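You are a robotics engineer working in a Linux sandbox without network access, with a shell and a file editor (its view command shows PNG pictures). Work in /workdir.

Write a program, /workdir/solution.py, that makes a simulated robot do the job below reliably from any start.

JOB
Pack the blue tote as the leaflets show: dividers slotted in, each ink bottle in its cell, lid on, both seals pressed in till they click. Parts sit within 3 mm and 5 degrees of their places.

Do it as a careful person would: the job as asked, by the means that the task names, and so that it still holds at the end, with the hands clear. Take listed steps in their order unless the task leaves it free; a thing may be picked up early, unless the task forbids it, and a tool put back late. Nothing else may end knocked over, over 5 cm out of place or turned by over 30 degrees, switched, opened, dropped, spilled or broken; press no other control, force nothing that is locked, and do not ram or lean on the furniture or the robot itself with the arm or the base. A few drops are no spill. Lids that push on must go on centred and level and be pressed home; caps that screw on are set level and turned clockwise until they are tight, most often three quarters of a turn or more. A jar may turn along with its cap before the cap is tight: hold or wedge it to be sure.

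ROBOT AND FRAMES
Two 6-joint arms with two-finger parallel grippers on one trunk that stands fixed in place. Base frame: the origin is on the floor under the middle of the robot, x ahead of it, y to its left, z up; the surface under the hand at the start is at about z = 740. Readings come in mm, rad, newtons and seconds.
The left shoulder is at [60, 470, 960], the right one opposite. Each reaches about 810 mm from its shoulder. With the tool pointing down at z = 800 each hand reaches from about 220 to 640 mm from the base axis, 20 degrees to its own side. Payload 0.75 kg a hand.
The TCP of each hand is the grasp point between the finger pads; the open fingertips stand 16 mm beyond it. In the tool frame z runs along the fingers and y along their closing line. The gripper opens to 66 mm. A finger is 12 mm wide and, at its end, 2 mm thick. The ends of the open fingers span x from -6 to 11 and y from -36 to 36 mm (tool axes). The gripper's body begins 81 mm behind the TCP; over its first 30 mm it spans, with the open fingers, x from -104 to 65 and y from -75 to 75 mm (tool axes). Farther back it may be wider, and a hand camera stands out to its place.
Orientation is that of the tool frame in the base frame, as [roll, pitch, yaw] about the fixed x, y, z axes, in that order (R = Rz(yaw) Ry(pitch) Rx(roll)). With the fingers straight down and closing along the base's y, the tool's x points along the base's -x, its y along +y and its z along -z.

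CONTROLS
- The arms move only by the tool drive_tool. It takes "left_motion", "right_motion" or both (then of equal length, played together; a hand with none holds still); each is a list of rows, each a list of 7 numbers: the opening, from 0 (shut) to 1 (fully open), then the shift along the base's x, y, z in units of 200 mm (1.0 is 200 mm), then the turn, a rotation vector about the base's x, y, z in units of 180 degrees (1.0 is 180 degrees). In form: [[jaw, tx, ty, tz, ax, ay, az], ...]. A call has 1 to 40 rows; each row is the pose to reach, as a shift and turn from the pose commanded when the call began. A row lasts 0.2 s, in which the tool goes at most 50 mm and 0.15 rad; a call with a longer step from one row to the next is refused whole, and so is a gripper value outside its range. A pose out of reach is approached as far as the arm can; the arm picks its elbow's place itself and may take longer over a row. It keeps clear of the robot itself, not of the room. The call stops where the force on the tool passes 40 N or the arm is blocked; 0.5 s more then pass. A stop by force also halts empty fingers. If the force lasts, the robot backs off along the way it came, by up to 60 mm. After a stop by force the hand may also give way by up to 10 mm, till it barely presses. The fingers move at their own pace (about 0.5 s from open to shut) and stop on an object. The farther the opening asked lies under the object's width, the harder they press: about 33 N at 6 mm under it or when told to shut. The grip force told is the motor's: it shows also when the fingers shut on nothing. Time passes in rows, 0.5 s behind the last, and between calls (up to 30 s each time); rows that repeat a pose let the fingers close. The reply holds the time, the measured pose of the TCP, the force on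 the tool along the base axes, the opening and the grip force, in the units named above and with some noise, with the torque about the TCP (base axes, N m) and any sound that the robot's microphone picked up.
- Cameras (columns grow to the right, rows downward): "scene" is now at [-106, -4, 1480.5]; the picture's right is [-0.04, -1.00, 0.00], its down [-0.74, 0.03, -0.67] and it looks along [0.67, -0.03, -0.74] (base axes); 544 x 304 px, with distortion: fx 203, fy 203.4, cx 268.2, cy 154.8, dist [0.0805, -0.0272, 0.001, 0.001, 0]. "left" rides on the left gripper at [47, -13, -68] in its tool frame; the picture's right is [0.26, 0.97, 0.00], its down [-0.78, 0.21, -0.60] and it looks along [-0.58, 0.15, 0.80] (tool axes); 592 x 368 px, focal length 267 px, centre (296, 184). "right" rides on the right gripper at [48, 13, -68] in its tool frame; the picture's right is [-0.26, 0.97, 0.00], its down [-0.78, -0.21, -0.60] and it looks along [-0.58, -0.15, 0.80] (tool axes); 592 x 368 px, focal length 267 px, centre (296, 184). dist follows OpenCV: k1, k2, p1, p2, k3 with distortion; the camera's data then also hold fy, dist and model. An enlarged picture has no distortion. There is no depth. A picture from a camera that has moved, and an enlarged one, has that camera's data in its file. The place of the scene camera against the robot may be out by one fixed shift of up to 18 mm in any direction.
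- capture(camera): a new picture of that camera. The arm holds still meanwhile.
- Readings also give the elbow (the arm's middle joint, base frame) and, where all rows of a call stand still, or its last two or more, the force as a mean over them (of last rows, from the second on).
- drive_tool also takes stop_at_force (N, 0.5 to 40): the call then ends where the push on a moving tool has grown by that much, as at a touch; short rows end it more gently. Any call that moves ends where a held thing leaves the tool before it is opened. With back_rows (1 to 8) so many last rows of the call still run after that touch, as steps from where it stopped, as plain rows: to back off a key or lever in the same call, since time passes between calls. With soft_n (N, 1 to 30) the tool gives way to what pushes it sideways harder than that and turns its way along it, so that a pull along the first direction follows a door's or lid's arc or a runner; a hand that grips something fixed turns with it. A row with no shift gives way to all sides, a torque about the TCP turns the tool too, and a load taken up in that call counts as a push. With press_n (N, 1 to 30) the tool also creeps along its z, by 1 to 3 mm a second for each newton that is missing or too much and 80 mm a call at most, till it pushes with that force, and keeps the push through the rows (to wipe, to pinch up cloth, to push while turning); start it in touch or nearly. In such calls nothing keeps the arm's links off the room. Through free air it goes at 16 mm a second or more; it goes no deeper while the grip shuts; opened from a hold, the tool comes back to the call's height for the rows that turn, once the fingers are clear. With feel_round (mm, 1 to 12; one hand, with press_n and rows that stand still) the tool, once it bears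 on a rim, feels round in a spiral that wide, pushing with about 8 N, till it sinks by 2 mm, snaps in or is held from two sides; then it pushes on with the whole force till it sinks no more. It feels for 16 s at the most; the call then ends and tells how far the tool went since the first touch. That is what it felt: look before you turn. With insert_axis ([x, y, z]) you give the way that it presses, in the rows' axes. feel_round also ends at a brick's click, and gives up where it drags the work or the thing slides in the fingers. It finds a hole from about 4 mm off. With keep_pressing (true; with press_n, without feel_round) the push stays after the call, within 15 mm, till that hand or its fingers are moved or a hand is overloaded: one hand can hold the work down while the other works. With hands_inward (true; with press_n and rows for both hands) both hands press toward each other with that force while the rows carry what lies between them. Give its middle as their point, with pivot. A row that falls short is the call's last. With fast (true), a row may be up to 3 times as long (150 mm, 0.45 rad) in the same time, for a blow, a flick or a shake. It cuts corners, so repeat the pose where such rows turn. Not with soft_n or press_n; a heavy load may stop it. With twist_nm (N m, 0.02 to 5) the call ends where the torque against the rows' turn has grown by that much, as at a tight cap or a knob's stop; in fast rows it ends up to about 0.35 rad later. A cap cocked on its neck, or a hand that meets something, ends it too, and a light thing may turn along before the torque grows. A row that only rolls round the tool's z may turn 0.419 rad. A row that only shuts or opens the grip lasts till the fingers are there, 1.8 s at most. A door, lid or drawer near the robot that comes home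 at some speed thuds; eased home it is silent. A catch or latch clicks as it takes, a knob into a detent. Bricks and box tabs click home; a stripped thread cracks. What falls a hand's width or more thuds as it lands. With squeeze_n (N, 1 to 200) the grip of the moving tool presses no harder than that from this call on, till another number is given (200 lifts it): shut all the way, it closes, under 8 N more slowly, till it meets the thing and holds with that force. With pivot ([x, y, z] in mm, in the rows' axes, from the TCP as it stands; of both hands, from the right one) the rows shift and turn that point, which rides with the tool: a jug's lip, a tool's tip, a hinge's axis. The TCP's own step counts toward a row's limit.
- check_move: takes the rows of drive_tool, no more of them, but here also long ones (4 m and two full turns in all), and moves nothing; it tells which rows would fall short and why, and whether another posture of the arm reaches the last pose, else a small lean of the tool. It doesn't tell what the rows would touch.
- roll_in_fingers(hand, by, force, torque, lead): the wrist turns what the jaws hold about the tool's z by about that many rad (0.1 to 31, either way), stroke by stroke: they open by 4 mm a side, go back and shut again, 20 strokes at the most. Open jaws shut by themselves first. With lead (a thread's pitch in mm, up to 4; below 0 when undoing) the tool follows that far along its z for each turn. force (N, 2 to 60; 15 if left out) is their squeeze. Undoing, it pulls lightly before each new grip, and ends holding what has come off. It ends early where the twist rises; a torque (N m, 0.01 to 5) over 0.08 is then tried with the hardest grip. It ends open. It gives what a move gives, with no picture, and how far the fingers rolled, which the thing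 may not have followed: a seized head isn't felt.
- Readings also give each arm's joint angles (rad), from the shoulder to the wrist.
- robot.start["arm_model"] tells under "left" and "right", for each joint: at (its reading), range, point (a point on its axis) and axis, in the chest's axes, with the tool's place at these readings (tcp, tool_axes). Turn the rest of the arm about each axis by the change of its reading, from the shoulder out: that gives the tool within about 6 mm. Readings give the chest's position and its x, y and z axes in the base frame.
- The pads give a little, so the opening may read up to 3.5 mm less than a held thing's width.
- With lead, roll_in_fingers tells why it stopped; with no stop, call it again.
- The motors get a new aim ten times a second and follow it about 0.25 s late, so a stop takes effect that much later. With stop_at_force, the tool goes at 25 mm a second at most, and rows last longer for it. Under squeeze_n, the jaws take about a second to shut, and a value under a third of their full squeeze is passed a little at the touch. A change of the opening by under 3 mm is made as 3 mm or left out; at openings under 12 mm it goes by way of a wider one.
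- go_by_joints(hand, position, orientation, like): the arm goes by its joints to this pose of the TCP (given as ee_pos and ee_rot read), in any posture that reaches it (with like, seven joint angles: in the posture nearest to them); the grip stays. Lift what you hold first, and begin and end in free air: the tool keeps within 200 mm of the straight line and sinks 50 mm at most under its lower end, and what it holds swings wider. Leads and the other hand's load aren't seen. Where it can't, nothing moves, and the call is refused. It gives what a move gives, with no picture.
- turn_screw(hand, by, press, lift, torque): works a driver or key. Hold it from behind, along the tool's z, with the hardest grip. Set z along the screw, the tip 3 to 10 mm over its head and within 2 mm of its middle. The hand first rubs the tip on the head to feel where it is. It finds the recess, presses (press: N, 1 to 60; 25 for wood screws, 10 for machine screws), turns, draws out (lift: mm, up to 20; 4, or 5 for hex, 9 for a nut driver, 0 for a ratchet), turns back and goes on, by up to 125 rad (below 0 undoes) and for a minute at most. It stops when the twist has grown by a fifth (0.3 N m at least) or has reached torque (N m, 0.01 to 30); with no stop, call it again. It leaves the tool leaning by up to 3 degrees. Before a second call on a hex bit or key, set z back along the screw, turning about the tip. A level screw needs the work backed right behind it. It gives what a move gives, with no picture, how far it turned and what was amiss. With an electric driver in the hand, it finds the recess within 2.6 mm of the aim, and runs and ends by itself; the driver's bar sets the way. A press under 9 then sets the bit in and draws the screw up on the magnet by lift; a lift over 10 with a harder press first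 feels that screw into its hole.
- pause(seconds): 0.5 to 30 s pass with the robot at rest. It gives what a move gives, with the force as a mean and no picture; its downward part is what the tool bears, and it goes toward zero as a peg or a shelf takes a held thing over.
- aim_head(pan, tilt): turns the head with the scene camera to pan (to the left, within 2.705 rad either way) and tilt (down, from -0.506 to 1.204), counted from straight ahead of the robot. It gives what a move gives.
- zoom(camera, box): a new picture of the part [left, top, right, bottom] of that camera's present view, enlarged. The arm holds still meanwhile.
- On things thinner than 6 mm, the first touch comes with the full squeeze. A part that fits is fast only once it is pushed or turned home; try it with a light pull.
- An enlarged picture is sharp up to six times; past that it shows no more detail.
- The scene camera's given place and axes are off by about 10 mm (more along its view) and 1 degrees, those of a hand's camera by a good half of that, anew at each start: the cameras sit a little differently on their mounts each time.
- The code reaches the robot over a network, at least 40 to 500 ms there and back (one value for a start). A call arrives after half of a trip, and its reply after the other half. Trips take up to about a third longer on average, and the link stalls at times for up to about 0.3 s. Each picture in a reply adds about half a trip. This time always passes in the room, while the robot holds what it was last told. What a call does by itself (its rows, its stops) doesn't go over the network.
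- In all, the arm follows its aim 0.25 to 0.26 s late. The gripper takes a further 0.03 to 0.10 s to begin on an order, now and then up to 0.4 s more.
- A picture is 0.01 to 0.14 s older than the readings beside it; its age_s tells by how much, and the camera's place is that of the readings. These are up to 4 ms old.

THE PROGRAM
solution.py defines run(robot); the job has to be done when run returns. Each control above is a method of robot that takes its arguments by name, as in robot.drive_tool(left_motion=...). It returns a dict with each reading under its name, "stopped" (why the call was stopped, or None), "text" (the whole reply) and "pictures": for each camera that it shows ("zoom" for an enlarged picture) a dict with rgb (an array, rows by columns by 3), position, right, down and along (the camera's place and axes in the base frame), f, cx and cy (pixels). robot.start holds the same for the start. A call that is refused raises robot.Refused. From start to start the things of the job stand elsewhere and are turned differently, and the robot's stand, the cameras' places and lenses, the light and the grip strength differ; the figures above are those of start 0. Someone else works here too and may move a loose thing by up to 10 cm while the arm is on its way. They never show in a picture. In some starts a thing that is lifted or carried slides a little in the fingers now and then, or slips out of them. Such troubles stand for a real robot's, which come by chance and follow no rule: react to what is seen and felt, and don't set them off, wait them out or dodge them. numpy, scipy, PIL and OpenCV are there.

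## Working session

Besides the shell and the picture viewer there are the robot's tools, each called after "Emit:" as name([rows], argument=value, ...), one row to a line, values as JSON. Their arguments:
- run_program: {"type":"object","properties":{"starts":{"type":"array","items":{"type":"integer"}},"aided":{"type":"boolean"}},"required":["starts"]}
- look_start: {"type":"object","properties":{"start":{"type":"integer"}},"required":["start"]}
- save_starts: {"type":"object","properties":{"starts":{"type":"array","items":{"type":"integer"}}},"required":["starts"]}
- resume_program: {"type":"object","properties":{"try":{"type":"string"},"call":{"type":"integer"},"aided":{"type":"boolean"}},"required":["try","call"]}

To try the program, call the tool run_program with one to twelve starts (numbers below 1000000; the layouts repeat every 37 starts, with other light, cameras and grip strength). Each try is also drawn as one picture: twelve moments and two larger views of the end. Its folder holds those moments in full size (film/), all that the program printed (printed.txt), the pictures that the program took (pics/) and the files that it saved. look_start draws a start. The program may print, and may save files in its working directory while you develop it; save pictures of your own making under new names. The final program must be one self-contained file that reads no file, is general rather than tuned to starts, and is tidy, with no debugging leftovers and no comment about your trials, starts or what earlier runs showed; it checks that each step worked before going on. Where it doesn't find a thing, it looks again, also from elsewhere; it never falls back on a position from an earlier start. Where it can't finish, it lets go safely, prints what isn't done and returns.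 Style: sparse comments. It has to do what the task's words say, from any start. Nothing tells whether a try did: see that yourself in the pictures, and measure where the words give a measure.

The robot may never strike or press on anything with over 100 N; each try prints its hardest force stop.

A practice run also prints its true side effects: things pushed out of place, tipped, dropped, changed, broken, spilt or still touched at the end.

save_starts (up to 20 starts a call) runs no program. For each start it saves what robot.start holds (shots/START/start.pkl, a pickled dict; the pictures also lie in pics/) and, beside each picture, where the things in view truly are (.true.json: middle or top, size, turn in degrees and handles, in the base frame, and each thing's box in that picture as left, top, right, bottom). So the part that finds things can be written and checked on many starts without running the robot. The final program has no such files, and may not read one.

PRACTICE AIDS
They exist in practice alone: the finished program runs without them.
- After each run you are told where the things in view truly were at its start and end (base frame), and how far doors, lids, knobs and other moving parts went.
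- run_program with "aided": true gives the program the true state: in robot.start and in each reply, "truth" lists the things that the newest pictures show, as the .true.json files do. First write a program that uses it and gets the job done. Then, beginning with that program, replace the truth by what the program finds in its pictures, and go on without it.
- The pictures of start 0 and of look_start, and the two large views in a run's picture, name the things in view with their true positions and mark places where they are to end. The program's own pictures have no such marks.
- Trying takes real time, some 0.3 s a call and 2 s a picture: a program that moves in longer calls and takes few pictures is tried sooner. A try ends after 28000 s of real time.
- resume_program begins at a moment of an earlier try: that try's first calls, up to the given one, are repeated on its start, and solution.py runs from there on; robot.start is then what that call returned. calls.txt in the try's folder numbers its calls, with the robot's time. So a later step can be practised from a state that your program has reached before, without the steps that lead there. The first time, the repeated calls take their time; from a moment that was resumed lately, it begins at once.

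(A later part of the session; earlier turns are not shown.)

```bash
cd /workdir; cat src/e_plan.py
```

```text
# ---------------------------------------------------------------- planning

MAP_X, MAP_Y = np.arange(200, 800, 2.0), np.arange(-760, 760, 2.0)
MAP = np.stack(np.meshgrid(MAP_X, MAP_Y, [TABLE], indexing="ij"), -1)[:, :, 0]
CELLS = {(x, y): colour for y, row in ((-32.5, ("green", "yellow", "black", "red")), (32.5, ("red", "black", "yellow", "green")))
         for x, colour in zip((96.5, 32, -32, -96.5), row)}
STEPS = [[(LONG, flat(0, 0, 0, FLOOR))],
         [(SHORT, flat(x, 0, np.pi / 2, FLOOR)) for x in (0, PITCH, -PITCH)],
         [(BOTTLE[colour], flat(x, y, 0, FLOOR)) for colour in BOTTLE for (x, y) in CELLS if CELLS[x, y] == colour],
         [(LID, flat(0, 0, 0, RIM - 6))],
         [(SEAL, flat(x, 0, 0, RIM - 12)) for x in (HOLE, -HOLE)]]
PLACES = [(step, shape, at) for step, places in enumerate(STEPS) for shape, at in places]
STAGE = (0, 0, 1, 2, 2)
BERTHS = np.array([flat(x, y, yaw * DEG) for yaw in (90, 82, 98) for x in range(450, 610, 10) for y in range(-240, 190, 20)])
LYING = {SEAL: pose((22, 0, 9), ry(-np.pi / 2)), **{b: pose((30, 0, 26), ry(-np.pi / 2)) for b in BOTTLES}}
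REGRASP, DRAG, MISSING = 4.0, 5.0, 14.0
# What it costs to set a thing down and take it anew, with the same hand and with the other.
DETOURS = {LONG: (np.inf, np.inf), SHORT: (np.inf, np.inf), LID: (REGRASP + 3, np.inf), SEAL: (REGRASP + 1, REGRASP + 2)}


class Thing:
    """Things of one group move together; place numbers the place in the tote that a packed one has."""

    def __init__(self, shape, where, group=None):
        self.shape, self.pose, self.name, self.place, self.failures = shape, where, shape.name, None, 0
        self.group = shape if shape in (TOTE, RACK) else group


class Relief:
    """The height of everything round some places on a 1 mm grid, grown by several margins."""

    def __init__(self, things, poses):
        places = np.reshape(poses, (-1, 4, 4))[:, :2, 3]
        self.origin = np.maximum(places.min(0) - 220, (130, -850)).round()
        self.size = np.maximum(np.minimum(places.max(0) + 220, (850, 850)) - self.origin, 1).astype(int)
        height = np.full(self.size, 10 * TABLE, np.int16)
        for P in sorted((apply(t.pose, s.corners) for t in things for s in t.shape.solids), key=lambda P: P[:, 2].max()):
            corners = np.round((P[:, :2] - self.origin)[:, ::-1] * 8).astype(np.int32)
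            cv2.fillConvexPoly(height, cv2.convexHull(corners), int(10 * P[:, 2].max()), shift=3)
        self.grown = {}
        for margin in range(1, 17):
            height = cv2.dilate(height, cv2.getStructuringElement(cv2.MORPH_CROSS if margin % 2 else cv2.MORPH_RECT, (3, 3)))
            if margin in (1, 2, 4, 8, 16):
                self.grown[margin] = height.ravel()

    def rise(self, T, points, *margins):
        """How far points that ride on each pose must be raised to keep each margin."""
        T = (pose(np.r_[0.5 - self.origin, 0]) @ T)[:, :3].astype(np.float32)
        P = (T.reshape(-1, 4) @ np.c_[points, np.ones(len(points))].T.astype(np.float32)).reshape(len(T), 3, len(points))
        i, j = (np.clip(P[:, k].astype(np.int32), 0, self.size[k] - 1) for k in (0, 1))
        cells, level = i * int(self.size[1]) + j, (10 * P[:, 2]).astype(np.int16)
        return np.array([(self.grown[m].take(cells) - level).max(1) / 10 + m for m in margins])

    def crowding(self, T, opening):
        """How tight each tool pose is: 0 is roomy, infinite touches."""
        cost = np.zeros(len(T))
        for points, margins, weights in zip(hand_skin(round(opening)), ((1, 2, 4), (4, 8, 16)), ((0.8, 0.3), (1.2, 0.3))):
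            for rows in np.array_split(np.flatnonzero(cost < np.inf), len(T) // 100 + 1):
                tight = self.rise(T[rows], points, *margins) > 0
                cost[rows] += np.where(tight[0], np.inf, weights @ tight[1:])
        return cost


@functools.lru_cache(None)
def hand_skin(opening):
    """Points on the fingers' ends and on the rest of the gripper."""
    solids = gripper(opening).solids
    ends = np.vstack([s.skin(4) for s in solids[-4::2]])
    rest = np.vstack([s.skin(11) for s in solids])
    return ends[ends[:, 2] > -32], rest[(rest[:, 2] < -40) & ((rest[:, 2] > -140) | (rest[:, 2] < -190))]


class Grip:
    """Where the tool stands in a thing's frame when the pads, at depth, close on the point."""

    def __init__(self, point, depth, width, tilt, roll=0.0, askew=0.0, bearing=0.0, cost=0.0, final=True):
        R = rx(askew * DEG) @ leaning(bearing, tilt * DEG, roll)
        self.pose, self.width, self.cost, self.final = pose(point - R @ [3, 0, depth], R), width, cost, final


@functools.lru_cache(None)
def grips(shape):
    rolls, tilts = (0, np.pi), range(-45, 46, 9)
    if shape is SEAL:
        found = [Grip((0, 0, 25), 10.5, 18, t, r, cost=(t - 45) ** 2 / 900) for t in (35, 40, 45, 52, 60, 75, 90) for r in rolls]
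        found += [Grip((0, 0, 25), 10.5, 18, t, r, cost=1, final=False) for t in (105, 120, 132, 140) for r in rolls]
        found += [Grip((0, 0, 16), 10, 32, 90, r, bearing=5 * DEG, cost=2, final=False) for r in (np.pi / 2, -np.pi / 2)]
        found += [Grip((0, 0, 24), 10.5, 21, t, np.pi, a, cost=5, final=False) for t in (41, 50, 130, 139) for a in (-28, 28)]
    elif shape is LID:
        found = [Grip((x, 0, 25), 8, 14.6, t, cost=(t / 40) ** 2 + abs(x) / 12) for x in (0, -15, 15) for t in tilts]
    elif shape is TOTE:
        found = [Grip((x, y, 80), 5, 8, t, cost=(t / 50) ** 2 + abs(x) / 50) for x in (0, -32, 32, -64, 64, -96, 96)
                 for y in (67, -67) for t in tilts]
        found += [Grip((x, 0, 82), 6, 34, t, bearing=np.pi / 2, cost=(t / 50) ** 2) for x in (145, -145) for t in tilts]
    elif shape in DIVIDERS:
        found = [Grip((s * x, 0, 45), 3, 4, t, cost=(t / 40) ** 2 + (x / 70) ** 2) for s in (1, -1) for t in tilts
                 for x in ((16, 42, 88) if shape is LONG else (18, 26, 38))]
    else:
        found = [Grip((0, 0, 65.5), 8, 30, t, r, cost=(t / 45) ** 2) for t in (0, 9, 17, 24, 31, 40, 48, 55, 62, 70) for r in rolls]
    return [g for g in found
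            if min(s.distance(apply(g.pose, hand_skin(round(g.width + 8))[1])).min() for s in shape.solids) > 3]


class Access:
    """What it costs each hand to hold a shape by each grip, at poses that differ only in place and yaw."""

    def __init__(self, shape, poses, lift=0.0, final=False):
        self.grips, self.poses = grips(shape), np.array(poses)
        ways = [(g, S @ grip.pose) for g, grip in enumerate(self.grips) if grip.final or not final for S in shape.turns]
        ways = [(g, G) for g, G in ways if abs(self.poses[0, 2] @ G[:, 1]) < 0.13 and self.poses[0, 2] @ G[:, 2] < 0.01]
        self.grip, self.ways = np.array([g for g, G in ways], int), np.reshape([G for g, G in ways], (-1, 4, 4))
        T = (self.poses[:, None] @ self.ways).reshape(-1, 4, 4)
        cost = [np.maximum(strain(hand, T), 0.7 * strain(hand, shifted(T, lift * Z))) for hand in HANDS]
        self.cost = np.reshape(cost, (2, len(poses), len(ways))) + [self.grips[g].cost / 2 for g in self.grip]

    def crowd(self, relief, rows=(0,), most=6.0):
        widths = np.array([self.grips[g].width for g in self.grip])
        for width in set(widths):
            p, w = np.nonzero((self.cost[:, rows].min(0) < most) & (widths == width))
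            p = np.array(rows)[p]
            self.cost[:, p, w] += relief.crowding(self.poses[p] @ self.ways[w], width + 8)
        self.cost[self.cost >= most] = np.inf
        return self

    def table(self):
        """The least cost by pose, hand and grip."""
        return np.stack([self.cost[:, :, self.grip == g].min(2, initial=np.inf).T for g in range(len(self.grips))], -1)

    def way(self, p, h, g):
        return self.ways[np.argmin(np.where(self.grip == g, self.cost[h, p], np.inf))]

    def only(self, h, g):
        """The access that is left once a hand has taken hold."""
        held, w = copy.copy(self), np.argmin(np.where(self.grip == g, self.cost[h, 0], np.inf))
        held.cost = np.full_like(self.cost, np.inf)
        held.cost[h, 0, w] = 0
        return held


class Move:
    """One hand takes a thing by the tool pose take and leaves it at goal by the tool pose leave, both in its frame."""

    def __init__(self, thing, source, target, p=0, place=None):
        total = source.table()[0] + target.table()[p]
        h, g = np.unravel_index(total.argmin(), total.shape)
        self.thing, self.place, self.cost, self.hand, self.width = thing, place, total[h, g], HANDS[h], source.grips[g].width
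        if self.cost < np.inf:
            self.take, self.leave, self.goal = source.way(0, h, g), target.way(p, h, g), target.poses[p]
            self.origin, self.hold = source.poses[0], source.only(h, g)


class Push:
    """One hand comes down beside a thing with shut fingers, at the tool pose take in its frame, and shoves it by step."""

    def __init__(self, thing, hand, T, step):
        self.thing, self.hand, self.take, self.step, self.width = thing, hand, inv(thing.pose) @ T, step, 0


class Table:
    """How far each map cell lies from the edges of the free top, and what stands fixed round it."""

    def __init__(self, inland, far):
        self.inland = inland
        leaflets = Solid([(x, y, z) for x, z in ((far, 700), (far + 40, 1000), (far + 200, 700)) for y in (-800, 800)])
        self.fixtures = [Thing(TRUNK, np.eye(4)), Thing(Shape("leaflets", None, [leaflets]), pose((25, 0, 0)))]

    def margin(self, P):
        i, j = (np.clip((P[..., k] - axis[0]) // 2, 0, len(axis) - 1).astype(int) for k, axis in enumerate((MAP_X, MAP_Y)))
        return self.inland[i, j]


def lift_of(shape):
    return 35.0 if shape in (LID, SEAL, TOTE) else 95.0


@functools.lru_cache(None)
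def snugness(k):
    """For place k: tool poses in the tote's frame, their grips, and how tight they are in the packed tote."""
    step, shape, at = PLACES[k]
    T = flat(450, 0, np.pi / 2)
    inside = [Thing(s, T @ a) for i, (n, s, a) in enumerate(PLACES) if n <= step and i != k]
    access = Access(shape, [T @ at], final=True)
    return Relief([Thing(TOTE, T)] + inside, T @ at).crowding(T @ at @ access.ways, access.grips[0].width + 8)


def placing(k, totes):
    """The cost of filling place k, by the tote's pose, hand and grip."""
    step, shape, at = PLACES[k]
    target = Access(shape, totes @ at, lift_of(shape), True)
    target.cost += snugness(k)
    return target.table()


@functools.lru_cache(None)
def placing_at_berths(k):
    return placing(k, BERTHS)


def clearance(thing, totes):
    P = np.vstack([apply(inv(T) @ thing.pose, thing.shape.skin[::2]) for T in totes])
    return np.maximum(np.abs(P[:, 0]) - 134, np.abs(P[:, 1]) - 70).min()


class Planner:
    """Chooses the next move for the things as they stand; begun is a move whose thing is still in the hand."""

    def __init__(self, things, table, begun=None):
        self.things, self.table, self.begun = [t for t in things if not begun or t is not begun.thing], table, begun
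        self.tote = next(t for t in things if t.shape is TOTE)
        self.loose = [t for t in things if t.place is None and t.shape not in (TOTE, RACK, HOLDER)]
        self.todo = [k for k in range(len(PLACES)) if all(t.place != k for t in things)]
        self.now = [k for k in self.todo if PLACES[k][0] == PLACES[self.todo[0]][0]]
        self.top = next((t for t in things if t.shape is LID and t.place is not None), self.tote)
        self.strays = [t for t in self.loose if t in self.things and self.top is self.tote and self.blocks(t, len(PLACES) - 3)]
        self.sources = {begun.thing: begun.hold} if begun else {}
        self.rng = np.random.default_rng(sum(t.failures for t in things))

    def relief(self, poses, without, totes=()):
        return Relief([t for t in self.things + self.table.fixtures if t not in without] + [Thing(LID, T @ flat(0, 0, 0, RIM - 6)) for T in totes], poses)

    def reach(self, thing, where=None):
        """Access for the free hands; after failures, other grips get their turn."""
        access = Access(thing.shape, [thing.pose if where is None else where], 35)
        access.cost += min(1.5, max(0, thing.failures - 1)) * self.rng.random(access.cost.shape)
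        if self.begun:
            access.cost[HANDS.index(self.begun.hand)] = np.inf
        return access

    def source(self, thing):
        if thing not in self.sources:
            self.sources[thing] = self.reach(thing).crowd(self.relief(thing.pose, [thing]), most=10)
        return self.sources[thing]

    def rests(self, thing, keep_off=()):
        """Free poses on the table, and on the lid once that is on."""
        shape = thing.shape
        step, yaws = (20, 1) if shape in BOTTLES else (35, 8)
        base = LYING[shape] if shape is SEAL else np.eye(4)
        poses = np.array([flat(x, y, yaw) @ base for x in np.arange(250, 660, step) for y in np.arange(-600, 600, step)
                          for yaw in np.arange(yaws) * 2 * np.pi / yaws / (2 if shape is LID else 1)])
        poses = poses[self.table.margin(poses[:, :3, 3]) > min(shape.radius, 60) + 35]
        if self.top is not self.tote:
            poses = np.array(list(poses) + [self.tote.pose @ flat(s * x, 0, yaw, RIM + 4) @ base for s in (1, -1) for x in (82, 95, 108)
                                            for yaw in np.arange(16) * np.pi / 8])
        relief = self.relief(poses, [thing], keep_off)
        points = shape.skin[::3]
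        points = apply(inv(base), apply(base, points) * [1, 1, 0] + 17 * Z)
        return poses[relief.rise(poses, points, 16)[0] < 0]

    def stopover(self, thing, onward, keep_off=(), bound=np.inf):
        """The move to the free pose from which the onward cost, by hand and grip, is least."""
        poses, source = self.rests(thing, keep_off), self.source(thing)
        if not len(poses) or source.table().min() == np.inf:
            return None
        rest = Access(thing.shape, poses, 35)
        later = self.relief(poses, [thing], keep_off[-1:])
        trip = np.linalg.norm(poses[:, :2, 3] - thing.pose[:2, 3], axis=1) / 600
        total = lambda t: (t + source.table()).min((1, 2)) + (t + onward).min((1, 2)) + trip + REGRASP
        hope, best = total(rest.table()), None
        for rows in np.array_split(np.argsort(hope), len(poses) // 16 + 1)[:25]:
            if hope[rows[0]] >= bound - 0.5:
                break
            cost = total(rest.crowd(later, rows).table())[rows]
            if cost.min() < bound:
                bound, best = cost.min(), Move(thing, source, rest, rows[cost.argmin()])
                best.cost = bound
        return best

    def rake(self, seal):
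        """The push that brings a hemmed-in seal to where it can be gripped."""
        others, everything = self.relief(seal.pose, [seal]), self.relief(seal.pose, [])
        draws = self.rng.uniform((0, -0.9, -0.3, 11, -3, -4, 15), (2 * np.pi, 0.9, 0.5, 34, 3, 2, 80), (8000, 7))
        T = np.array([flat(0, 0, way, 0) @ pose((-back, side, up), ry(-lean) @ leaning(np.pi / 2, tilt, k % 2 * np.pi))
                      for k, (way, tilt, lean, back, side, up, far) in enumerate(draws)])
        T = shifted(T, apply(seal.pose, 24 * Z)) @ pose((-3, 0, -15.5))
        strains = np.array([strain(hand, T) for hand in HANDS])
        cost = strains.min(0) + everything.crowding(T, 0) + np.abs(draws[:, 3:]) @ [0.05, 0.2, 0, 0.02]
        for i in np.argsort(cost)[:np.sum(cost < 8)]:
            way, back, far, h = rz(draws[i, 0])[:, 0], draws[i, 3], draws[i, 6], strains[:, i].argmin()
            track, sweep = (np.array([shifted(P, s * way) for s in np.linspace(0, length, 14)])
                            for P, length in ((seal.pose, far), (T[i], far + back - 9)))
            if others.rise(track, SEAL.core, 1).max() < 0 and (others.crowding(sweep, 0) + strain(HANDS[h], sweep)).max() < 5:
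                if self.table.margin(track[-1, :3, 3]) > 40 and Access(SEAL, track[-1:], 35).crowd(others).cost.min() < 3.5:
                    return Push(seal, HANDS[h], T[i], (far + back - 9) * way)
        return None

    def blocks(self, thing, k):
        """Whether the thing is in or over place k."""
        P = apply(inv(self.tote.pose @ PLACES[k][2]) @ thing.pose, thing.shape.core)[:, :2]
        return (np.abs(P) < PLACES[k][1].corners.max(0)[:2] + 3).all(1).mean() > 0.15

    def pack(self):
        """The cheapest move of the present step: straight into the tote, or to a stopover."""
        relief = self.relief(self.tote.pose @ np.array([PLACES[k][2] for k in self.now]), [])
        targets = {k: Access(PLACES[k][1], [self.tote.pose @ PLACES[k][2]], lift_of(PLACES[k][1]), True).crowd(relief) for k in self.now}
        pairs = [(t, k, targets[k]) for k in self.now for t in ([self.begun.thing] if self.begun else self.strays or self.loose)
                 if t.shape is PLACES[k][1] and not any(self.blocks(s, k) for s in self.strays if s is not t)]
        pairs = [(t, k, target) for t, k, target in pairs if not self.begun and self.blocks(t, k)] or pairs
        best = min((Move(t, self.source(t), target, place=k) for t, k, target in pairs), key=lambda m: m.cost, default=None)
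        best = best if best and best.cost < np.inf else None
        for t, k, target in sorted(pairs, key=lambda p: self.source(p[0]).table().min() + p[2].table().min()):
            bound = best.cost - 1 if best else np.inf
            if self.source(t).table().min() + target.table().min() + REGRASP < bound and t.shape not in DIVIDERS:
                best = self.stopover(t, target.table(), bound=bound) or best
        return best

    def berths(self, forced):
        """Poses for the tote, the present one first, with what the rest of the job would cost at each."""
        poses = np.concatenate([[self.tote.pose], BERTHS])
        stages, doable = np.zeros((3, len(poses))), np.zeros(len(poses), bool)
        for (step, shape), places in itertools.groupby(self.todo, lambda k: PLACES[k][:2]):
            places = list(places)
            reach = [(self.begun.hold if self.begun and t is self.begun.thing else Access(shape, [t.pose], 35)).table()[0]
                     for t in self.loose if t.shape is shape]
            known = len(reach)
            reach += [np.full((2, 1), REGRASP)] * (len(places) - known)
            regrasp, handover = DETOURS.get(shape, (REGRASP + 1, REGRASP + 2))
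            costs = []
            for k in places:
                table = np.concatenate([placing(k, poses[:1]), placing_at_berths(k)])
                costs.append([np.min([(table + r).min((1, 2)), (table.min(2) + r.min(1)).min(1) + regrasp,
                                      table.min((1, 2)) + handover + forced * MISSING], 0) for r in reach])
            costs = np.minimum(costs, MISSING * (3 if step > 2 else 1))
            doable |= (costs[:, :known] < MISSING).any((0, 1)) & (places[0] in self.now)
            stages[STAGE[step]] += np.min([costs[range(len(places)), order].sum(0)
                                           for order in itertools.permutations(range(len(reach)), len(places))], 0)
        doable &= poses[:, 0, 3] < max(self.tote.pose[0, 3], 560) + 10
        cost = np.zeros(len(poses))
        for stage in range(2, STAGE[PLACES[self.now[0]][0]], -1):
            cost = np.minimum(cost + stages[stage], (cost + stages[stage]).min() + DRAG + (0, 2, 24)[stage])
        return poses, np.where(doable, cost + stages[STAGE[PLACES[self.now[0]][0]]], np.inf)

    def picks(self, thing):
        """The best tool poses for taking the thing, and their costs, if only the rack and the holder stood near."""
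        access = Access(thing.shape, [thing.pose], 35)
        access.crowd(self.relief(thing.pose, [t for t in self.things if t.shape not in (RACK, HOLDER)]), most=10)
        cost = access.cost.min(0)[0]
        best = np.argsort(cost)[:min(40, np.sum(cost < np.inf))]
        return (thing.pose @ access.ways)[best], cost[best] / 3

    def shift(self, barren=()):
        """The move that brings the tote to a better pose or clears the room round it; barren are poses to be left."""
        forced = len(barren) > 0
        poses, cost = self.berths(forced)
        start, bound, best = self.tote.pose, np.inf, None
        others = [t for t in self.things if t is not self.tote and t.place is None]
        picks = {t: self.picks(t) for t in others if t in self.loose and t.shape not in DIVIDERS}
        empty, bare, closed = (Relief([self.tote, Thing(LID, start @ flat(0, 0, 0, RIM - 6))][:n], start) for n in range(3))
        tight = lambda relief, t, T: (relief.crowding(start @ inv(T) @ picks[t][0], grips(t.shape)[0].width + 8) + picks[t][1]).min(initial=9)
        shut = lambda T: [t for t in picks if tight(closed if t.shape is SEAL else bare, t, T) > tight(empty, t, T) + 1.3]
        way = np.linalg.norm(poses[:, :2, 3] - start[:2, 3], axis=1)
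        cost[1:] += DRAG + sum(0.4 if t.shape in DIVIDERS else 2 for t in self.things if t.place is not None) + way[1:] / 200
        for T in barren:
            cost[np.linalg.norm(poses[:, :2, 3] - T[:2, 3], axis=1) < 30 * len(barren)] = np.inf
        for i in np.argsort(cost):
            if cost[i] >= bound:
                break
            path = line(start, poses[i], 15)
            blockers = [t for t in others if norm(t.pose[:2, 3] - poses[i, :2, 3]) < 200 + t.shape.radius + way[i]
                        and clearance(t, path) < min(12 if t.group else 8, clearance(t, [start]) - 1)]
            total = cost[i] + REGRASP * len(blockers)
            if total >= bound or any(t not in picks or self.source(t).table().min() == np.inf for t in blockers):
                continue
            for t in shut(poses[i]):
                if t not in blockers:
                    free = self.source(t).table().min() < np.inf
                    blockers += [t] * bool(free)
                    total += REGRASP if free else MISSING
            move = self.haul(path, blockers) if i else None
            total += move.cost / 2 if i else 0
            if total < bound:
                bound, best = total, (move, blockers, path)
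        move, blockers, path = best or (None, [], None)
        for t in blockers:
            onward = np.min([placing(k, path[-1][None])[0] for k in range(len(PLACES)) if PLACES[k][1] is t.shape], 0)
            aside = self.stopover(t, np.minimum(onward, REGRASP + 1), path)
            if aside:
                return aside
        return None if blockers else move

    def haul(self, path, cleared):
        """The move that drags the tote along the path, by its wall or by the lid's handle."""
        relief = self.relief(path + [self.tote.pose], [t for t in self.things if t.group is TOTE or t in cleared])
        ends = [self.reach(self.top, T @ inv(self.tote.pose) @ self.top.pose).crowd(relief) for T in (self.tote.pose, path[-1])]
        lever = (self.top.pose @ ends[0].ways)[:, :3, 3] - self.tote.pose[:3, 3]
        step, swing = (path[-1] - self.tote.pose)[:3, 3], 85 * wrap(yaw_of(path[-1]) - yaw_of(self.tote.pose))
        twist = np.abs(np.cross(lever, step)[:, 2] - 85 * swing) + 0.15 * np.maximum(0, -lever @ step)
        weight = 1 + 0.3 * sum(t.place is not None and t.shape in BOTTLES for t in self.things)
        ends[0].cost = ends[1].cost = (ends[0].cost + ends[1].cost + (weight * twist / np.hypot(norm(step), swing) / 70) ** 2) / 2
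        return Move(self.top, *ends)

    def next(self, left):
        """left are the poses that the tote has been dragged from since something was last packed."""
        if self.begun and self.begun.thing.shape not in DIVIDERS:
            return self.pack() or self.stopover(self.begun.thing, 0)
        if self.strays and not self.begun:
            return self.pack() or self.stopover(self.strays[0], 0)
        hemmed = [t for t in self.loose if t.shape is SEAL and not self.begun and (t.failures > 2 or self.source(t).table().min() == np.inf)]
        eager = not (left or self.begun) and self.top is self.tote
        return next(filter(None, map(self.rake, hemmed)), None) or eager and self.shift() or self.pack() or self.shift(left + [self.tote.pose])
```

```bash
cd /workdir; cat src/f_room.py
```

```text
# ---------------------------------------------------------------- the table and what is on it

SLOTS = [(LONG, flat(0, 36, 0, 8))] + [(SHORT, flat(x, y, 0, 8)) for x, y in ((-78, 0), (78, 0), (-78, -36), (78, -36))]
# For each kind of thing: how many there are, and the heights, half size and roundness of the patch that it shows.
KINDS = {TOTE: (1, [50], (135, 100), False), RACK: (1, [25], (150, 60), False), LID: (1, [12], (162, 70), False),
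         HOLDER: (1, [18], (48, 19), False), **{BOTTLE[c]: (2, [42, 52, 64], (22, 22), True) for c in ("green", "yellow", "red")},
         BOTTLE["black"]: (2, [12, 30, 46, 62], (22, 22), True), SEAL: (2, [10], (11, 11), True)}
REVERSED = pose((0, 0, 48), rx(np.pi))
FOREARM = Shape("link", None, [block((0, 300), (-35, 35), (-35, 35))])


class Room:
    """Knows the arms, the cameras and the things, and looks at them."""

    def __init__(self, robot):
        self.robot, self.rig = robot, Rig(robot.start)
        self.arms = {hand: Arm(robot, hand) for hand in HANDS}
        self.things, self.casts, self.held, self.trims, self.last, self.table = [], {}, {}, {}, None, None
        self.tote, self.fallen, self.rng = Thing(TOTE, flat(520, 0, 0)), set(), np.random.default_rng(1)
        self.frames = {hand: robot.start["pictures"][hand] for hand in HANDS}

    def rest_joints(self, hand):
        """At rest a hand keeps out of the way, and its camera watches the tote from the side."""
        x, y = np.clip(self.tote.pose[:2, 3], (470, -240), (600, 240))
        across = max(260, 370 + SIDE[hand] * y)
        R = rx(SIDE[hand] * np.arctan2(across, 340)) @ DOWN
        return inverse(hand, self.lookout(hand, (x, y, TABLE + RIM), R, 1.05 * np.hypot(across, 340), 0.4))

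    def bodies(self, camera):
        for hand, (thing, grip) in self.held.items():
            thing.pose = self.arms[hand].tool() @ inv(grip)
        found = [(t, t.shape, t.pose) for t in self.things] + [("trunk", TRUNK, np.eye(4))]
        for hand, arm in self.arms.items():
            elbow, wrist, T = links(hand, arm.q + arm.offset)
            found.append((hand, gripper(round(arm.width), hand == camera), T))
            if hand != camera:
                along = unit(wrist - elbow)
                across = unit(np.cross(Z, along))
                found.append((hand, FOREARM, pose(elbow, np.c_[along, across, np.cross(along, across)])))
        return found

    def snap(self, camera, points=None):
        """A picture; with points, an enlarged one that holds them."""
        whole = self.frames[camera]
        size = np.array(whole["rgb"].shape[1::-1])
        if points is None:
            picture = self.robot.capture(camera=camera)["pictures"][camera]
        else:
            C = apply(inv(self.rig.camera(camera, self.arms[camera].q if camera in HANDS else None)), points)
            uv = C[:, :2] / np.maximum(C[:, 2:], 20)
            if whole.get("dist") is not None:
                r2 = (uv ** 2).sum(1, keepdims=True)
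                uv = uv * (1 + whole["dist"][0] * r2 + whole["dist"][1] * r2 ** 2)
            uv = uv * whole["f"] + [whole["cx"], whole["cy"]]
            half = size * np.clip(0.55 * (np.ptp(uv, axis=0) / size).max(), 1 / 12, 0.499)
            middle = np.clip((uv.min(0) + uv.max(0)) / 2, half, size - half)
            box = [float(v) for v in np.r_[middle - half, middle + half]]
            picture = self.robot.zoom(camera=camera, box=box)["pictures"]["zoom"]
        view = View(picture, camera, self.arms[camera].q if camera in HANDS else None)
        view.pose, view.bodies = self.rig.camera(camera, view.q), self.bodies(camera)
        view.vague = [thing for thing, grip in self.held.values()]
        if camera in self.trims:
            view.pose, view.trimmed = self.trims[camera] @ view.pose, True
        self.balance(view)
        return view

    def balance(self, view):
        """The camera's colour cast and the picture's brightness, told by the bare table."""
        casts = self.casts.setdefault(view.camera, [])
        P = MAP[40:240:5, 130:630:5].reshape(-1, 3)
        P = P[view.inside(view.project(P))]
        P = P[~view.covered(P, grow=8)]
        if len(P) > 40:
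            rgb = lookup(cv2.blur(view.rgb, (3, 3)), view.project(P)[None])[0]
            hue, middle = chroma(rgb), TABLE_HUE + (np.median(casts, 0) if casts else 0)
            for width in (0.25, 0.15, 0.1, 0.08):
                bare = np.linalg.norm(hue - middle, axis=1) < width
                middle = np.median(hue[bare], 0) if bare.any() else middle
            if bare.mean() > 0.3:
                view.level = np.median(rgb[bare, 0])
                if bare.sum() > 150:
                    casts.append(middle - TABLE_HUE)
        if casts:
            view.cast = np.median(casts, 0).astype(np.float32)

    def overview(self):
        return [self.snap("scene", [(x, y + 330 * s, TABLE + 30) for x in (260, 700) for y in (-330, 300)]) for s in (1, -1)]

    def plan_view(self, views, colour, heights):
        """How much each map cell, taken at these heights, shows the colour where no known body accounts for it."""
        total, count = np.zeros((2,) + MAP.shape[:2], np.float32)
        known = [(t, t.shape, t.pose) for t in self.things if t.group is not TOTE or colour != self.top().shape.colour]
        for view in views:
            shown = np.maximum(view.member(colour), view.member("grey") if colour == "black" else 0)
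            for owner, shape, T in [b for b in view.bodies if isinstance(b[0], str)] + known:
                if shape.colour == colour or colour in ("grey", "black"):
                    for solid in shape.solids:
                        view.blot(shown, apply(T, solid.corners))
            for height in heights:
                uv = view.project(MAP + height * Z)
                total += lookup(shown, uv) * view.inside(uv)
                count += view.inside(uv)
        return total / np.maximum(count, 1)

    def measure_table(self, views):
        """The part of the table that lies before the leaflets."""
        bare = cv2.morphologyEx((self.plan_view(views, "table", [0]) > 0.3).astype(np.uint8), cv2.MORPH_OPEN, np.ones((7, 7)))
        parts = cv2.connectedComponents(bare)[1]
        central = np.bincount(parts[MAP_X < 680][:, np.abs(MAP_Y) < 430].ravel())
        bare = np.isin(parts, 1 + np.flatnonzero(central[1:] > 1500))
        area = cv2.fillConvexPoly(np.zeros(bare.shape, np.uint8), cv2.convexHull(np.argwhere(bare)[:, ::-1].astype(np.int32)), 1)
        far = max(660, np.percentile((bare * MAP_X[:, None]).max(0)[np.abs(MAP_Y) < 300], 70))
        area[MAP_X > far] = 0
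        self.table = Table(2 * cv2.distanceTransform(np.pad(area, 1), cv2.DIST_L2, 3)[1:-1, 1:-1], far)

    def spots(self, views, colour, heights, half, round_=False, most=5):
        """Likely places (x, y, yaw) of a patch of this colour and half size."""
        shown = self.plan_view(views, colour, heights)
        n = int(norm(half) / 2) + 22
        grid = 2.0 * np.stack(np.mgrid[-n:n + 1, -n:n + 1], -1)
        yaws, scores = [0.0] if round_ else np.arange(30) * np.pi / 30, []
        for yaw in yaws:
            local = np.abs(grid @ rz(yaw)[:2, :2])
            out = np.linalg.norm(local, axis=2) - half[0] if round_ else (local - half).max(2)
            core, halo = out < 0, (out > 14) & (out < 32)
            scores.append(cv2.filter2D(shown, -1, (core / core.sum() - 0.6 * halo / halo.sum()).astype(np.float32)))
        scores = np.array(scores)
        best, found = scores.max(0), []
        best[self.table.inland < 0.6 * min(half) if self.table else MAP_X > 700] = 0
        while len(found) < most and best.max() > 0.15:
            i, j = np.unravel_index(best.argmax(), best.shape)
            found.append((MAP_X[i], MAP_Y[j], yaws[scores[:, i, j].argmax()]))
            best[np.linalg.norm(MAP - MAP[i, j], axis=2) < max(22, 1.6 * min(half))] = 0
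        return found

    def begin(self):
        for hand, arm in self.arms.items():
            arm.home(self.rest_joints(hand))
        self.robot.aim_head(pan=0.0, tilt=0.85)
        self.frames["scene"] = self.robot.capture(camera="scene")["pictures"]["scene"]
        self.rig.head = camera_of(self.frames["scene"])
        self.moor()
        for hand in HANDS:
            for attempt in range(4):
                before = copy.deepcopy(self.rig)
                if self.calibrate(hand):
                    break
                self.rig = before
                self.moor()
            else:
                raise Trouble(f"the {hand} arm could not be calibrated")
        for hand, arm in self.arms.items():
            arm.offset = self.rig.offset(hand)
        self.measure_table(self.overview())

    def moor(self):
        """Finds the tote, by which the arms are calibrated."""
        self.things = []
        for attempt in range(3):
            for x, y, yaw in self.spots(self.overview(), "blue", *KINDS[TOTE][1:], most=2):
                self.rig.moor(flat(x, y, wrap(yaw - np.pi / 2, np.pi) + np.pi / 2))
                if self.rig.learn(self.snap("scene", apply(self.rig.anchor, TOTE.corners * 1.3)), self.tote):
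                    self.tote.pose, self.things = self.rig.tote(), [self.tote]
                    return
        raise Trouble("the tote is not to be seen")

    def lookout(self, hand, target, R, distance, up=0.33):
        """The tool pose that has the target in the open part of the hand camera's picture."""
        return pose(target - R @ apply(self.rig.lens(hand), distance * unit([0, -up, 1])), R)

    def calibrate(self, hand):
        """Views the tote from several poses; tells whether that worked and the tote has stayed where it was."""
        arm, rig = self.arms[hand], self.rig
        target, home = apply(rig.tote(), RIM * Z), bearing_of(hand, rig.tote()[:3, 3])
        T = np.array([self.lookout(hand, target, leaning(home + b, t, r), d)
                      for b, t, r, d in self.rng.uniform((-1, 0, -1.7, 270), (1, 1.1, 1.7, 430), (500, 4))])
        T = T[(strain(hand, T) < 2.2) & (T[:, 2, 3] > TABLE + 200) & (T[:, 1, 3] * SIDE[hand] < 120)][:60]
        choices = [(q, rig.slopes(hand, q, False)[1]) for q in inverses(hand, T)[0]]
        noise, views, spare = spread(0.5, 0.5, 0.6, 0.15, 0.12, 0.08), [], max(0, len(choices) - 11)
        while len(choices) > spare and len(views) < 7:
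            worth = [np.linalg.slogdet(J @ rig.doubt @ J.T + noise)[1] - 0.5 * np.abs(q - arm.q).max() for q, J in choices]
            arm.jaw = OPEN if len(views) < 4 else 44
            arm.swing(choices.pop(int(np.argmax(worth)))[0], pace=40)
            view = self.snap(hand)
            if rig.learn(view, self.tote):
                views.append((view, round(arm.width)))
        fingers = 0
        for view, width in views:
            view.pose = rig.camera(hand, view.q)
            fingers += rig.learn(view, Thing(gripper(width), None))
        arm.jaw = OPEN
        arm.swing(self.rest_joints(hand), pace=40)
        self.tote.pose = rig.tote()
        fit = Fit(TOTE, self.tote.pose, resting(self.tote, 4, 2), [self.close_up(self.tote)], self.tote)
        return len(views) >= 5 and fingers >= 2 and fit.sure() and norm(gap(self.tote.pose, fit.pose)[:3]) < 2.5

    def bulk(self, arm):
        """Points on the gripper and its load, and the things that they have to clear."""
        points, load = np.vstack(hand_skin(round(max(arm.jaw, arm.width))))[::3], None
        if arm.hand in self.held:
            load, grip = self.held[arm.hand]
            points = np.vstack([points, apply(inv(grip), load.shape.skin)])
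        return points, [t for t in self.things if t is not load] + self.table.fixtures

    def above(self, arm, T, margin=8):
        """The lowest tool pose over T that is clear of everything."""
        points, things = self.bulk(arm)
        return shifted(T, max(0, Relief(things, T).rise(T[None], points, margin).max()) * Z)

    def travel(self, arm, goal, pace=35.0):
        """Takes the tool to the goal, high enough to clear everything on the way."""
        if arm.adrift:
            with contextlib.suppress(self.robot.Refused):
                arm.home(arm.q)
        hand, start = arm.hand, arm.tool()
        self.trims.pop(hand, None)
        points, things = self.bulk(arm)
        relief = Relief(things, [flat(x, y, 0) for x in (0, 900) for y in (-900, 900)])
        lows = [apply(T, points)[:, 2].min() for T in (start, goal)]
        far = norm((start - goal)[:2, 3]) > 150
        for level in np.arange(TABLE + RIM + 8 if far else min(lows + [1000]), 1100, 12):
            a, b = (arm.joints(within_reach(hand, shifted(T, (level - low) * Z)) if level > low else T) for T, low in zip((start, goal), lows))
            T = np.array([forward(hand, q + arm.offset) for q in np.linspace(a, b, int(np.abs(b - a).max() / 0.04) + 2)])
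            if relief.rise(T, points, 16).max() <= 0:
                break
        stops = [q for q, low in zip((a, b), lows) if level > low + 1]
        must(arm.swing(*stops, arm.joints(goal), pace=pace), "the arm was stopped")

    def rest(self, hand):
        arm = self.arms[hand]
        if np.abs(arm.q - self.rest_joints(hand)).max() > 0.05:
            self.travel(arm, forward(hand, self.rest_joints(hand) + arm.offset), 45)
        if hand not in self.held and arm.jaw < OPEN:
            arm.grip(OPEN, 3)

    def vantage(self, hand, points, choices, but=None):
        """Of (tool pose, cost) choices, the best one from which the hand's camera sees the points."""
        T, cost = np.reshape([c[0] for c in choices], (-1, 4, 4)), np.array([c[1] for c in choices])
        cost = cost + strain(hand, T)
        T, cost = T[cost < np.inf], cost[cost < np.inf]
        if not len(T):
            return None
        cost += np.where(Relief(self.things + self.table.fixtures, T).rise(T, np.vstack(hand_skin(OPEN))[::3], 16)[0] < 0, 0, np.inf)
        for other, arm in self.arms.items():
            if other != hand:
                body = np.linspace(arm.tool()[:3, 3], links(other, arm.q)[1], 4)
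                apart = [np.linalg.norm(T[:, None, :3, 3] - back * T[:, None, :3, 2] - body, axis=2).min(1) for back in (0, 100, 200)]
                cost[np.min(apart, 0) < 210] = np.inf
        view, best, bound = View(self.frames[hand], hand), None, np.inf
        still = [b for b in self.bodies(hand) if b[0] != hand]
        for i in np.argsort(cost)[:40]:
            if cost[i] >= bound:
                break
            view.pose, view.bodies = T[i] @ self.rig.lens(hand), still + [(hand, gripper(round(self.arms[hand].jaw), True), T[i])]
            seen = (view.inside(view.project(points), 8) & ~view.covered(points, but)).mean()
            if cost[i] + 8 * (1 - seen) < bound and seen > 0.3:
                best, bound = T[i], cost[i] + 8 * (1 - seen)
        return best

    def find(self, shape):
        return [t for t in self.things if t.shape is shape]

    def top(self):
        """The tote, or its lid once that is on."""
        return next((t for t in self.find(LID) if t.place is not None), self.tote)

    def shove(self, thing, T):
        step = T @ inv(thing.pose)
        for t in {thing} | {t for t in self.things if thing.group and t.group is thing.group}:
            t.pose = step @ t.pose

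    def refit(self, thing, views, doubt):
        """Fits the thing near its pose, a seal either way round, and moves it there if it is really seen."""
        fit = Fit(thing.shape, thing.pose, doubt, views, thing)
        if thing.shape is SEAL:
            other = Fit(SEAL, fit.pose @ REVERSED, doubt, views, thing)
            fit = other if 2 * other.count - other.expected > 2 * fit.count - fit.expected + 8 else fit
        if not fit.sure() or not self.coverage(thing, fit.pose, views) > 0.22:
            return None
        if thing in self.things:
            self.shove(thing, fit.pose)
        thing.pose = fit.pose
        return fit

    @staticmethod
    def coverage(thing, T, views, least=1):
        """How much of the thing's visible surface, at the pose T, has its colour."""
        P, shown = apply(T, thing.shape.core), []
        for view in views:
            seen = view.inside(view.project(P)) & ~view.covered(P, thing)
            if seen.any():
                shown += list(lookup(view.member(thing.shape.colour), view.project(P[seen])[None])[0])
        return np.mean(shown) if len(shown) >= least else np.nan

    def close_up(self, thing, camera="scene", margin=12):
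        corners = thing.shape.corners
        return self.snap(camera, apply(thing.pose, corners + margin * np.sign(corners - thing.shape.middle)))

    def stirred(self, thing, views):
        """Whether the picture has changed where the thing stands."""
        P, changes = apply(thing.pose, thing.shape.skin), []
        for old, new in zip(self.last, views):
            seen = new.inside(new.project(P)) & ~new.covered(P, thing) & ~old.covered(P, thing)
            if seen.any():
                a, b = (lookup(cv2.blur(v.rgb, (3, 3)), new.project(P[seen])[None])[0] / v.level for v in (old, new))
                changes += list(np.abs(a - b).max(1) > 0.1 + 0.15 * np.minimum(a, b).max(1))
        return len(changes) > 0.25 * len(P) and np.mean(changes) > 0.15

    def lacking(self):
        counts = {**{shape: kind[0] for shape, kind in KINDS.items()}, LONG: 1, SHORT: 3}
        return [shape for shape, n in counts.items() if sum(t.shape is shape for t in self.things) < n]

    def examine(self, shape, guesses, view, mm, deg):
        """The guesses that fit, with their scores."""
        found = []
        for T in guesses:
            thing = Thing(shape, T)
            fit = self.refit(thing, [view], resting(thing, mm, deg)) and self.refit(thing, [view], resting(thing, 2, 3))
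            if fit:
                found.append((fit.share + self.coverage(thing, thing.pose, [view]), thing))
        return found

    def adopt(self, found):
        for score, thing in sorted(found, key=lambda f: -f[0]):
            core = apply(thing.pose, thing.shape.core)
            taken = max((np.mean(s.distance(apply(inv(t.pose), core)) < 0) for t in self.things for s in t.shape.solids), default=0)
            if score > 0.85 and taken < 0.1 and thing.shape in self.lacking():
                self.things.append(thing)

    def identify(self, shape, x, y, yaw, camera):
        """The poses in which the shape fits at this spot, standing or lying on whatever is there."""
        T = flat(x, y, wrap(yaw + np.pi / 2, np.pi) - np.pi / 2)
        ground = Relief(self.things, T).rise(np.array([shifted(T, 8 * d) for d in (X, -X, Y, -Y)]), [(0, 0, 0)], 1).min() - 1
        T = shifted(T, ground * (ground < 25) * Z)
        view = self.close_up(Thing(shape, T @ LYING[SEAL] if shape is SEAL else T), camera, 25)
        if shape is SEAL:
            usual, toppled, mm, deg = T @ shape.turns[:12:2] @ LYING[SEAL], [T @ pose(-16 * Z) @ REVERSED], 5, 12
        else:
            usual, toppled, mm, deg = [T], T @ shape.turns[::2] @ LYING[shape] if shape in BOTTLES else [], 11, 4
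        found = self.examine(shape, usual, view, mm, deg)
        if shape in self.fallen:
            found += [(score - 0.15, thing) for score, thing in self.examine(shape, toppled, view, mm, 12)]
        return found

    def seek(self, views):
        """Looks in these views for whatever is not known."""
        camera = views[0].camera
        for shape in self.lacking():
            for view in views:
                view.bodies = self.bodies(camera)
            found = []
            if shape in KINDS:
                for spot in self.spots(views, shape.colour, *KINDS[shape][1:]):
                    found += self.identify(shape, *spot, camera)
                    self.adopt([f for f in found if f[0] > 1.5])
                    if shape not in self.lacking():
                        break
            for rack in self.find(RACK):
                for kind, at in SLOTS:
                    if kind is shape and all(norm((t.pose - rack.pose @ at)[:3, 3]) > 15 for t in self.find(shape)):
                        view = self.close_up(Thing(shape, rack.pose @ at), camera, 25)
                        for score, thing in self.examine(shape, [rack.pose @ at], view, 2, 1):
                            thing.group = RACK
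                            found.append((score, thing))
            self.adopt(found)

    def track_tote(self, views):
        """Finds the tote, open or closed, also where it has been moved to with all that is in it."""
        top = self.top()
        before = top.pose
        if self.refit(top, [self.close_up(top)], resting(top, 5, 3)):
            return
        heights, half = KINDS[top.shape][1:3]
        for x, y, yaw in self.spots(views, top.shape.colour, np.add(heights, before[2, 3] - TABLE), half):
            self.shove(top, flat(x, y, yaw_of(before) + wrap(yaw - yaw_of(before), np.pi), before[2, 3]))
            if all(self.refit(top, [self.close_up(top, margin=2 * mm)], resting(top, mm, 4)) for mm in (12, 5)):
                return
        self.shove(top, before)
        raise Trouble("the tote is not to be seen")

    def survey(self):
        """Brings the places of all things up to date."""
        for hand in HANDS:
            self.rest(hand)
        self.trims = {}
        views = self.overview()
        self.track_tote(views)
        held = [thing for thing, grip in self.held.values()]
        for thing in [t for t in self.things if t not in held and (not t.group or t.shape is RACK)]:
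            if thing.failures or self.stirred(thing, views):
                if not self.refit(thing, [self.close_up(thing)], resting(thing, 5, 3)):
                    self.things = [t for t in self.things if t is not thing and not (thing.shape is RACK and t.group is RACK)]
        self.last = views
        self.seek(views)

    def search(self):
        """Looks with the hands' cameras for whatever is not known, most of all where the scene camera cannot see."""
        P = MAP[::10, ::10][self.table.inland[::10, ::10] > 0] + 10 * Z
        for t in self.things:
            P = P[np.min([s.distance(apply(inv(t.pose), P)) for s in t.shape.solids], 0) > 8]
        hidden = self.last[0].covered(P)
        for P in (P[hidden], P, P[hidden], P):
            for hand, arm in self.arms.items():
                mine = P[P[:, 1] * SIDE[hand] < 0]
                if self.lacking() and len(mine) and hand not in self.held:
                    home = bearing_of(hand, mine.mean(0))
                    choices = [(self.lookout(hand, mine.mean(0), leaning(home + b, t, r), d), 0) for b, t, r, d in self.rng.uniform(
                        (-1, 0, -1.7, 300), (1, 0.8, 1.7, 450), (150, 4))]
                    T = self.vantage(hand, mine, [c for c in choices if c[0][2, 3] > TABLE + 170])
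                    if T is not None:
                        self.travel(arm, T)
                        self.seek([self.snap(hand)])
                        self.rest(hand)
```

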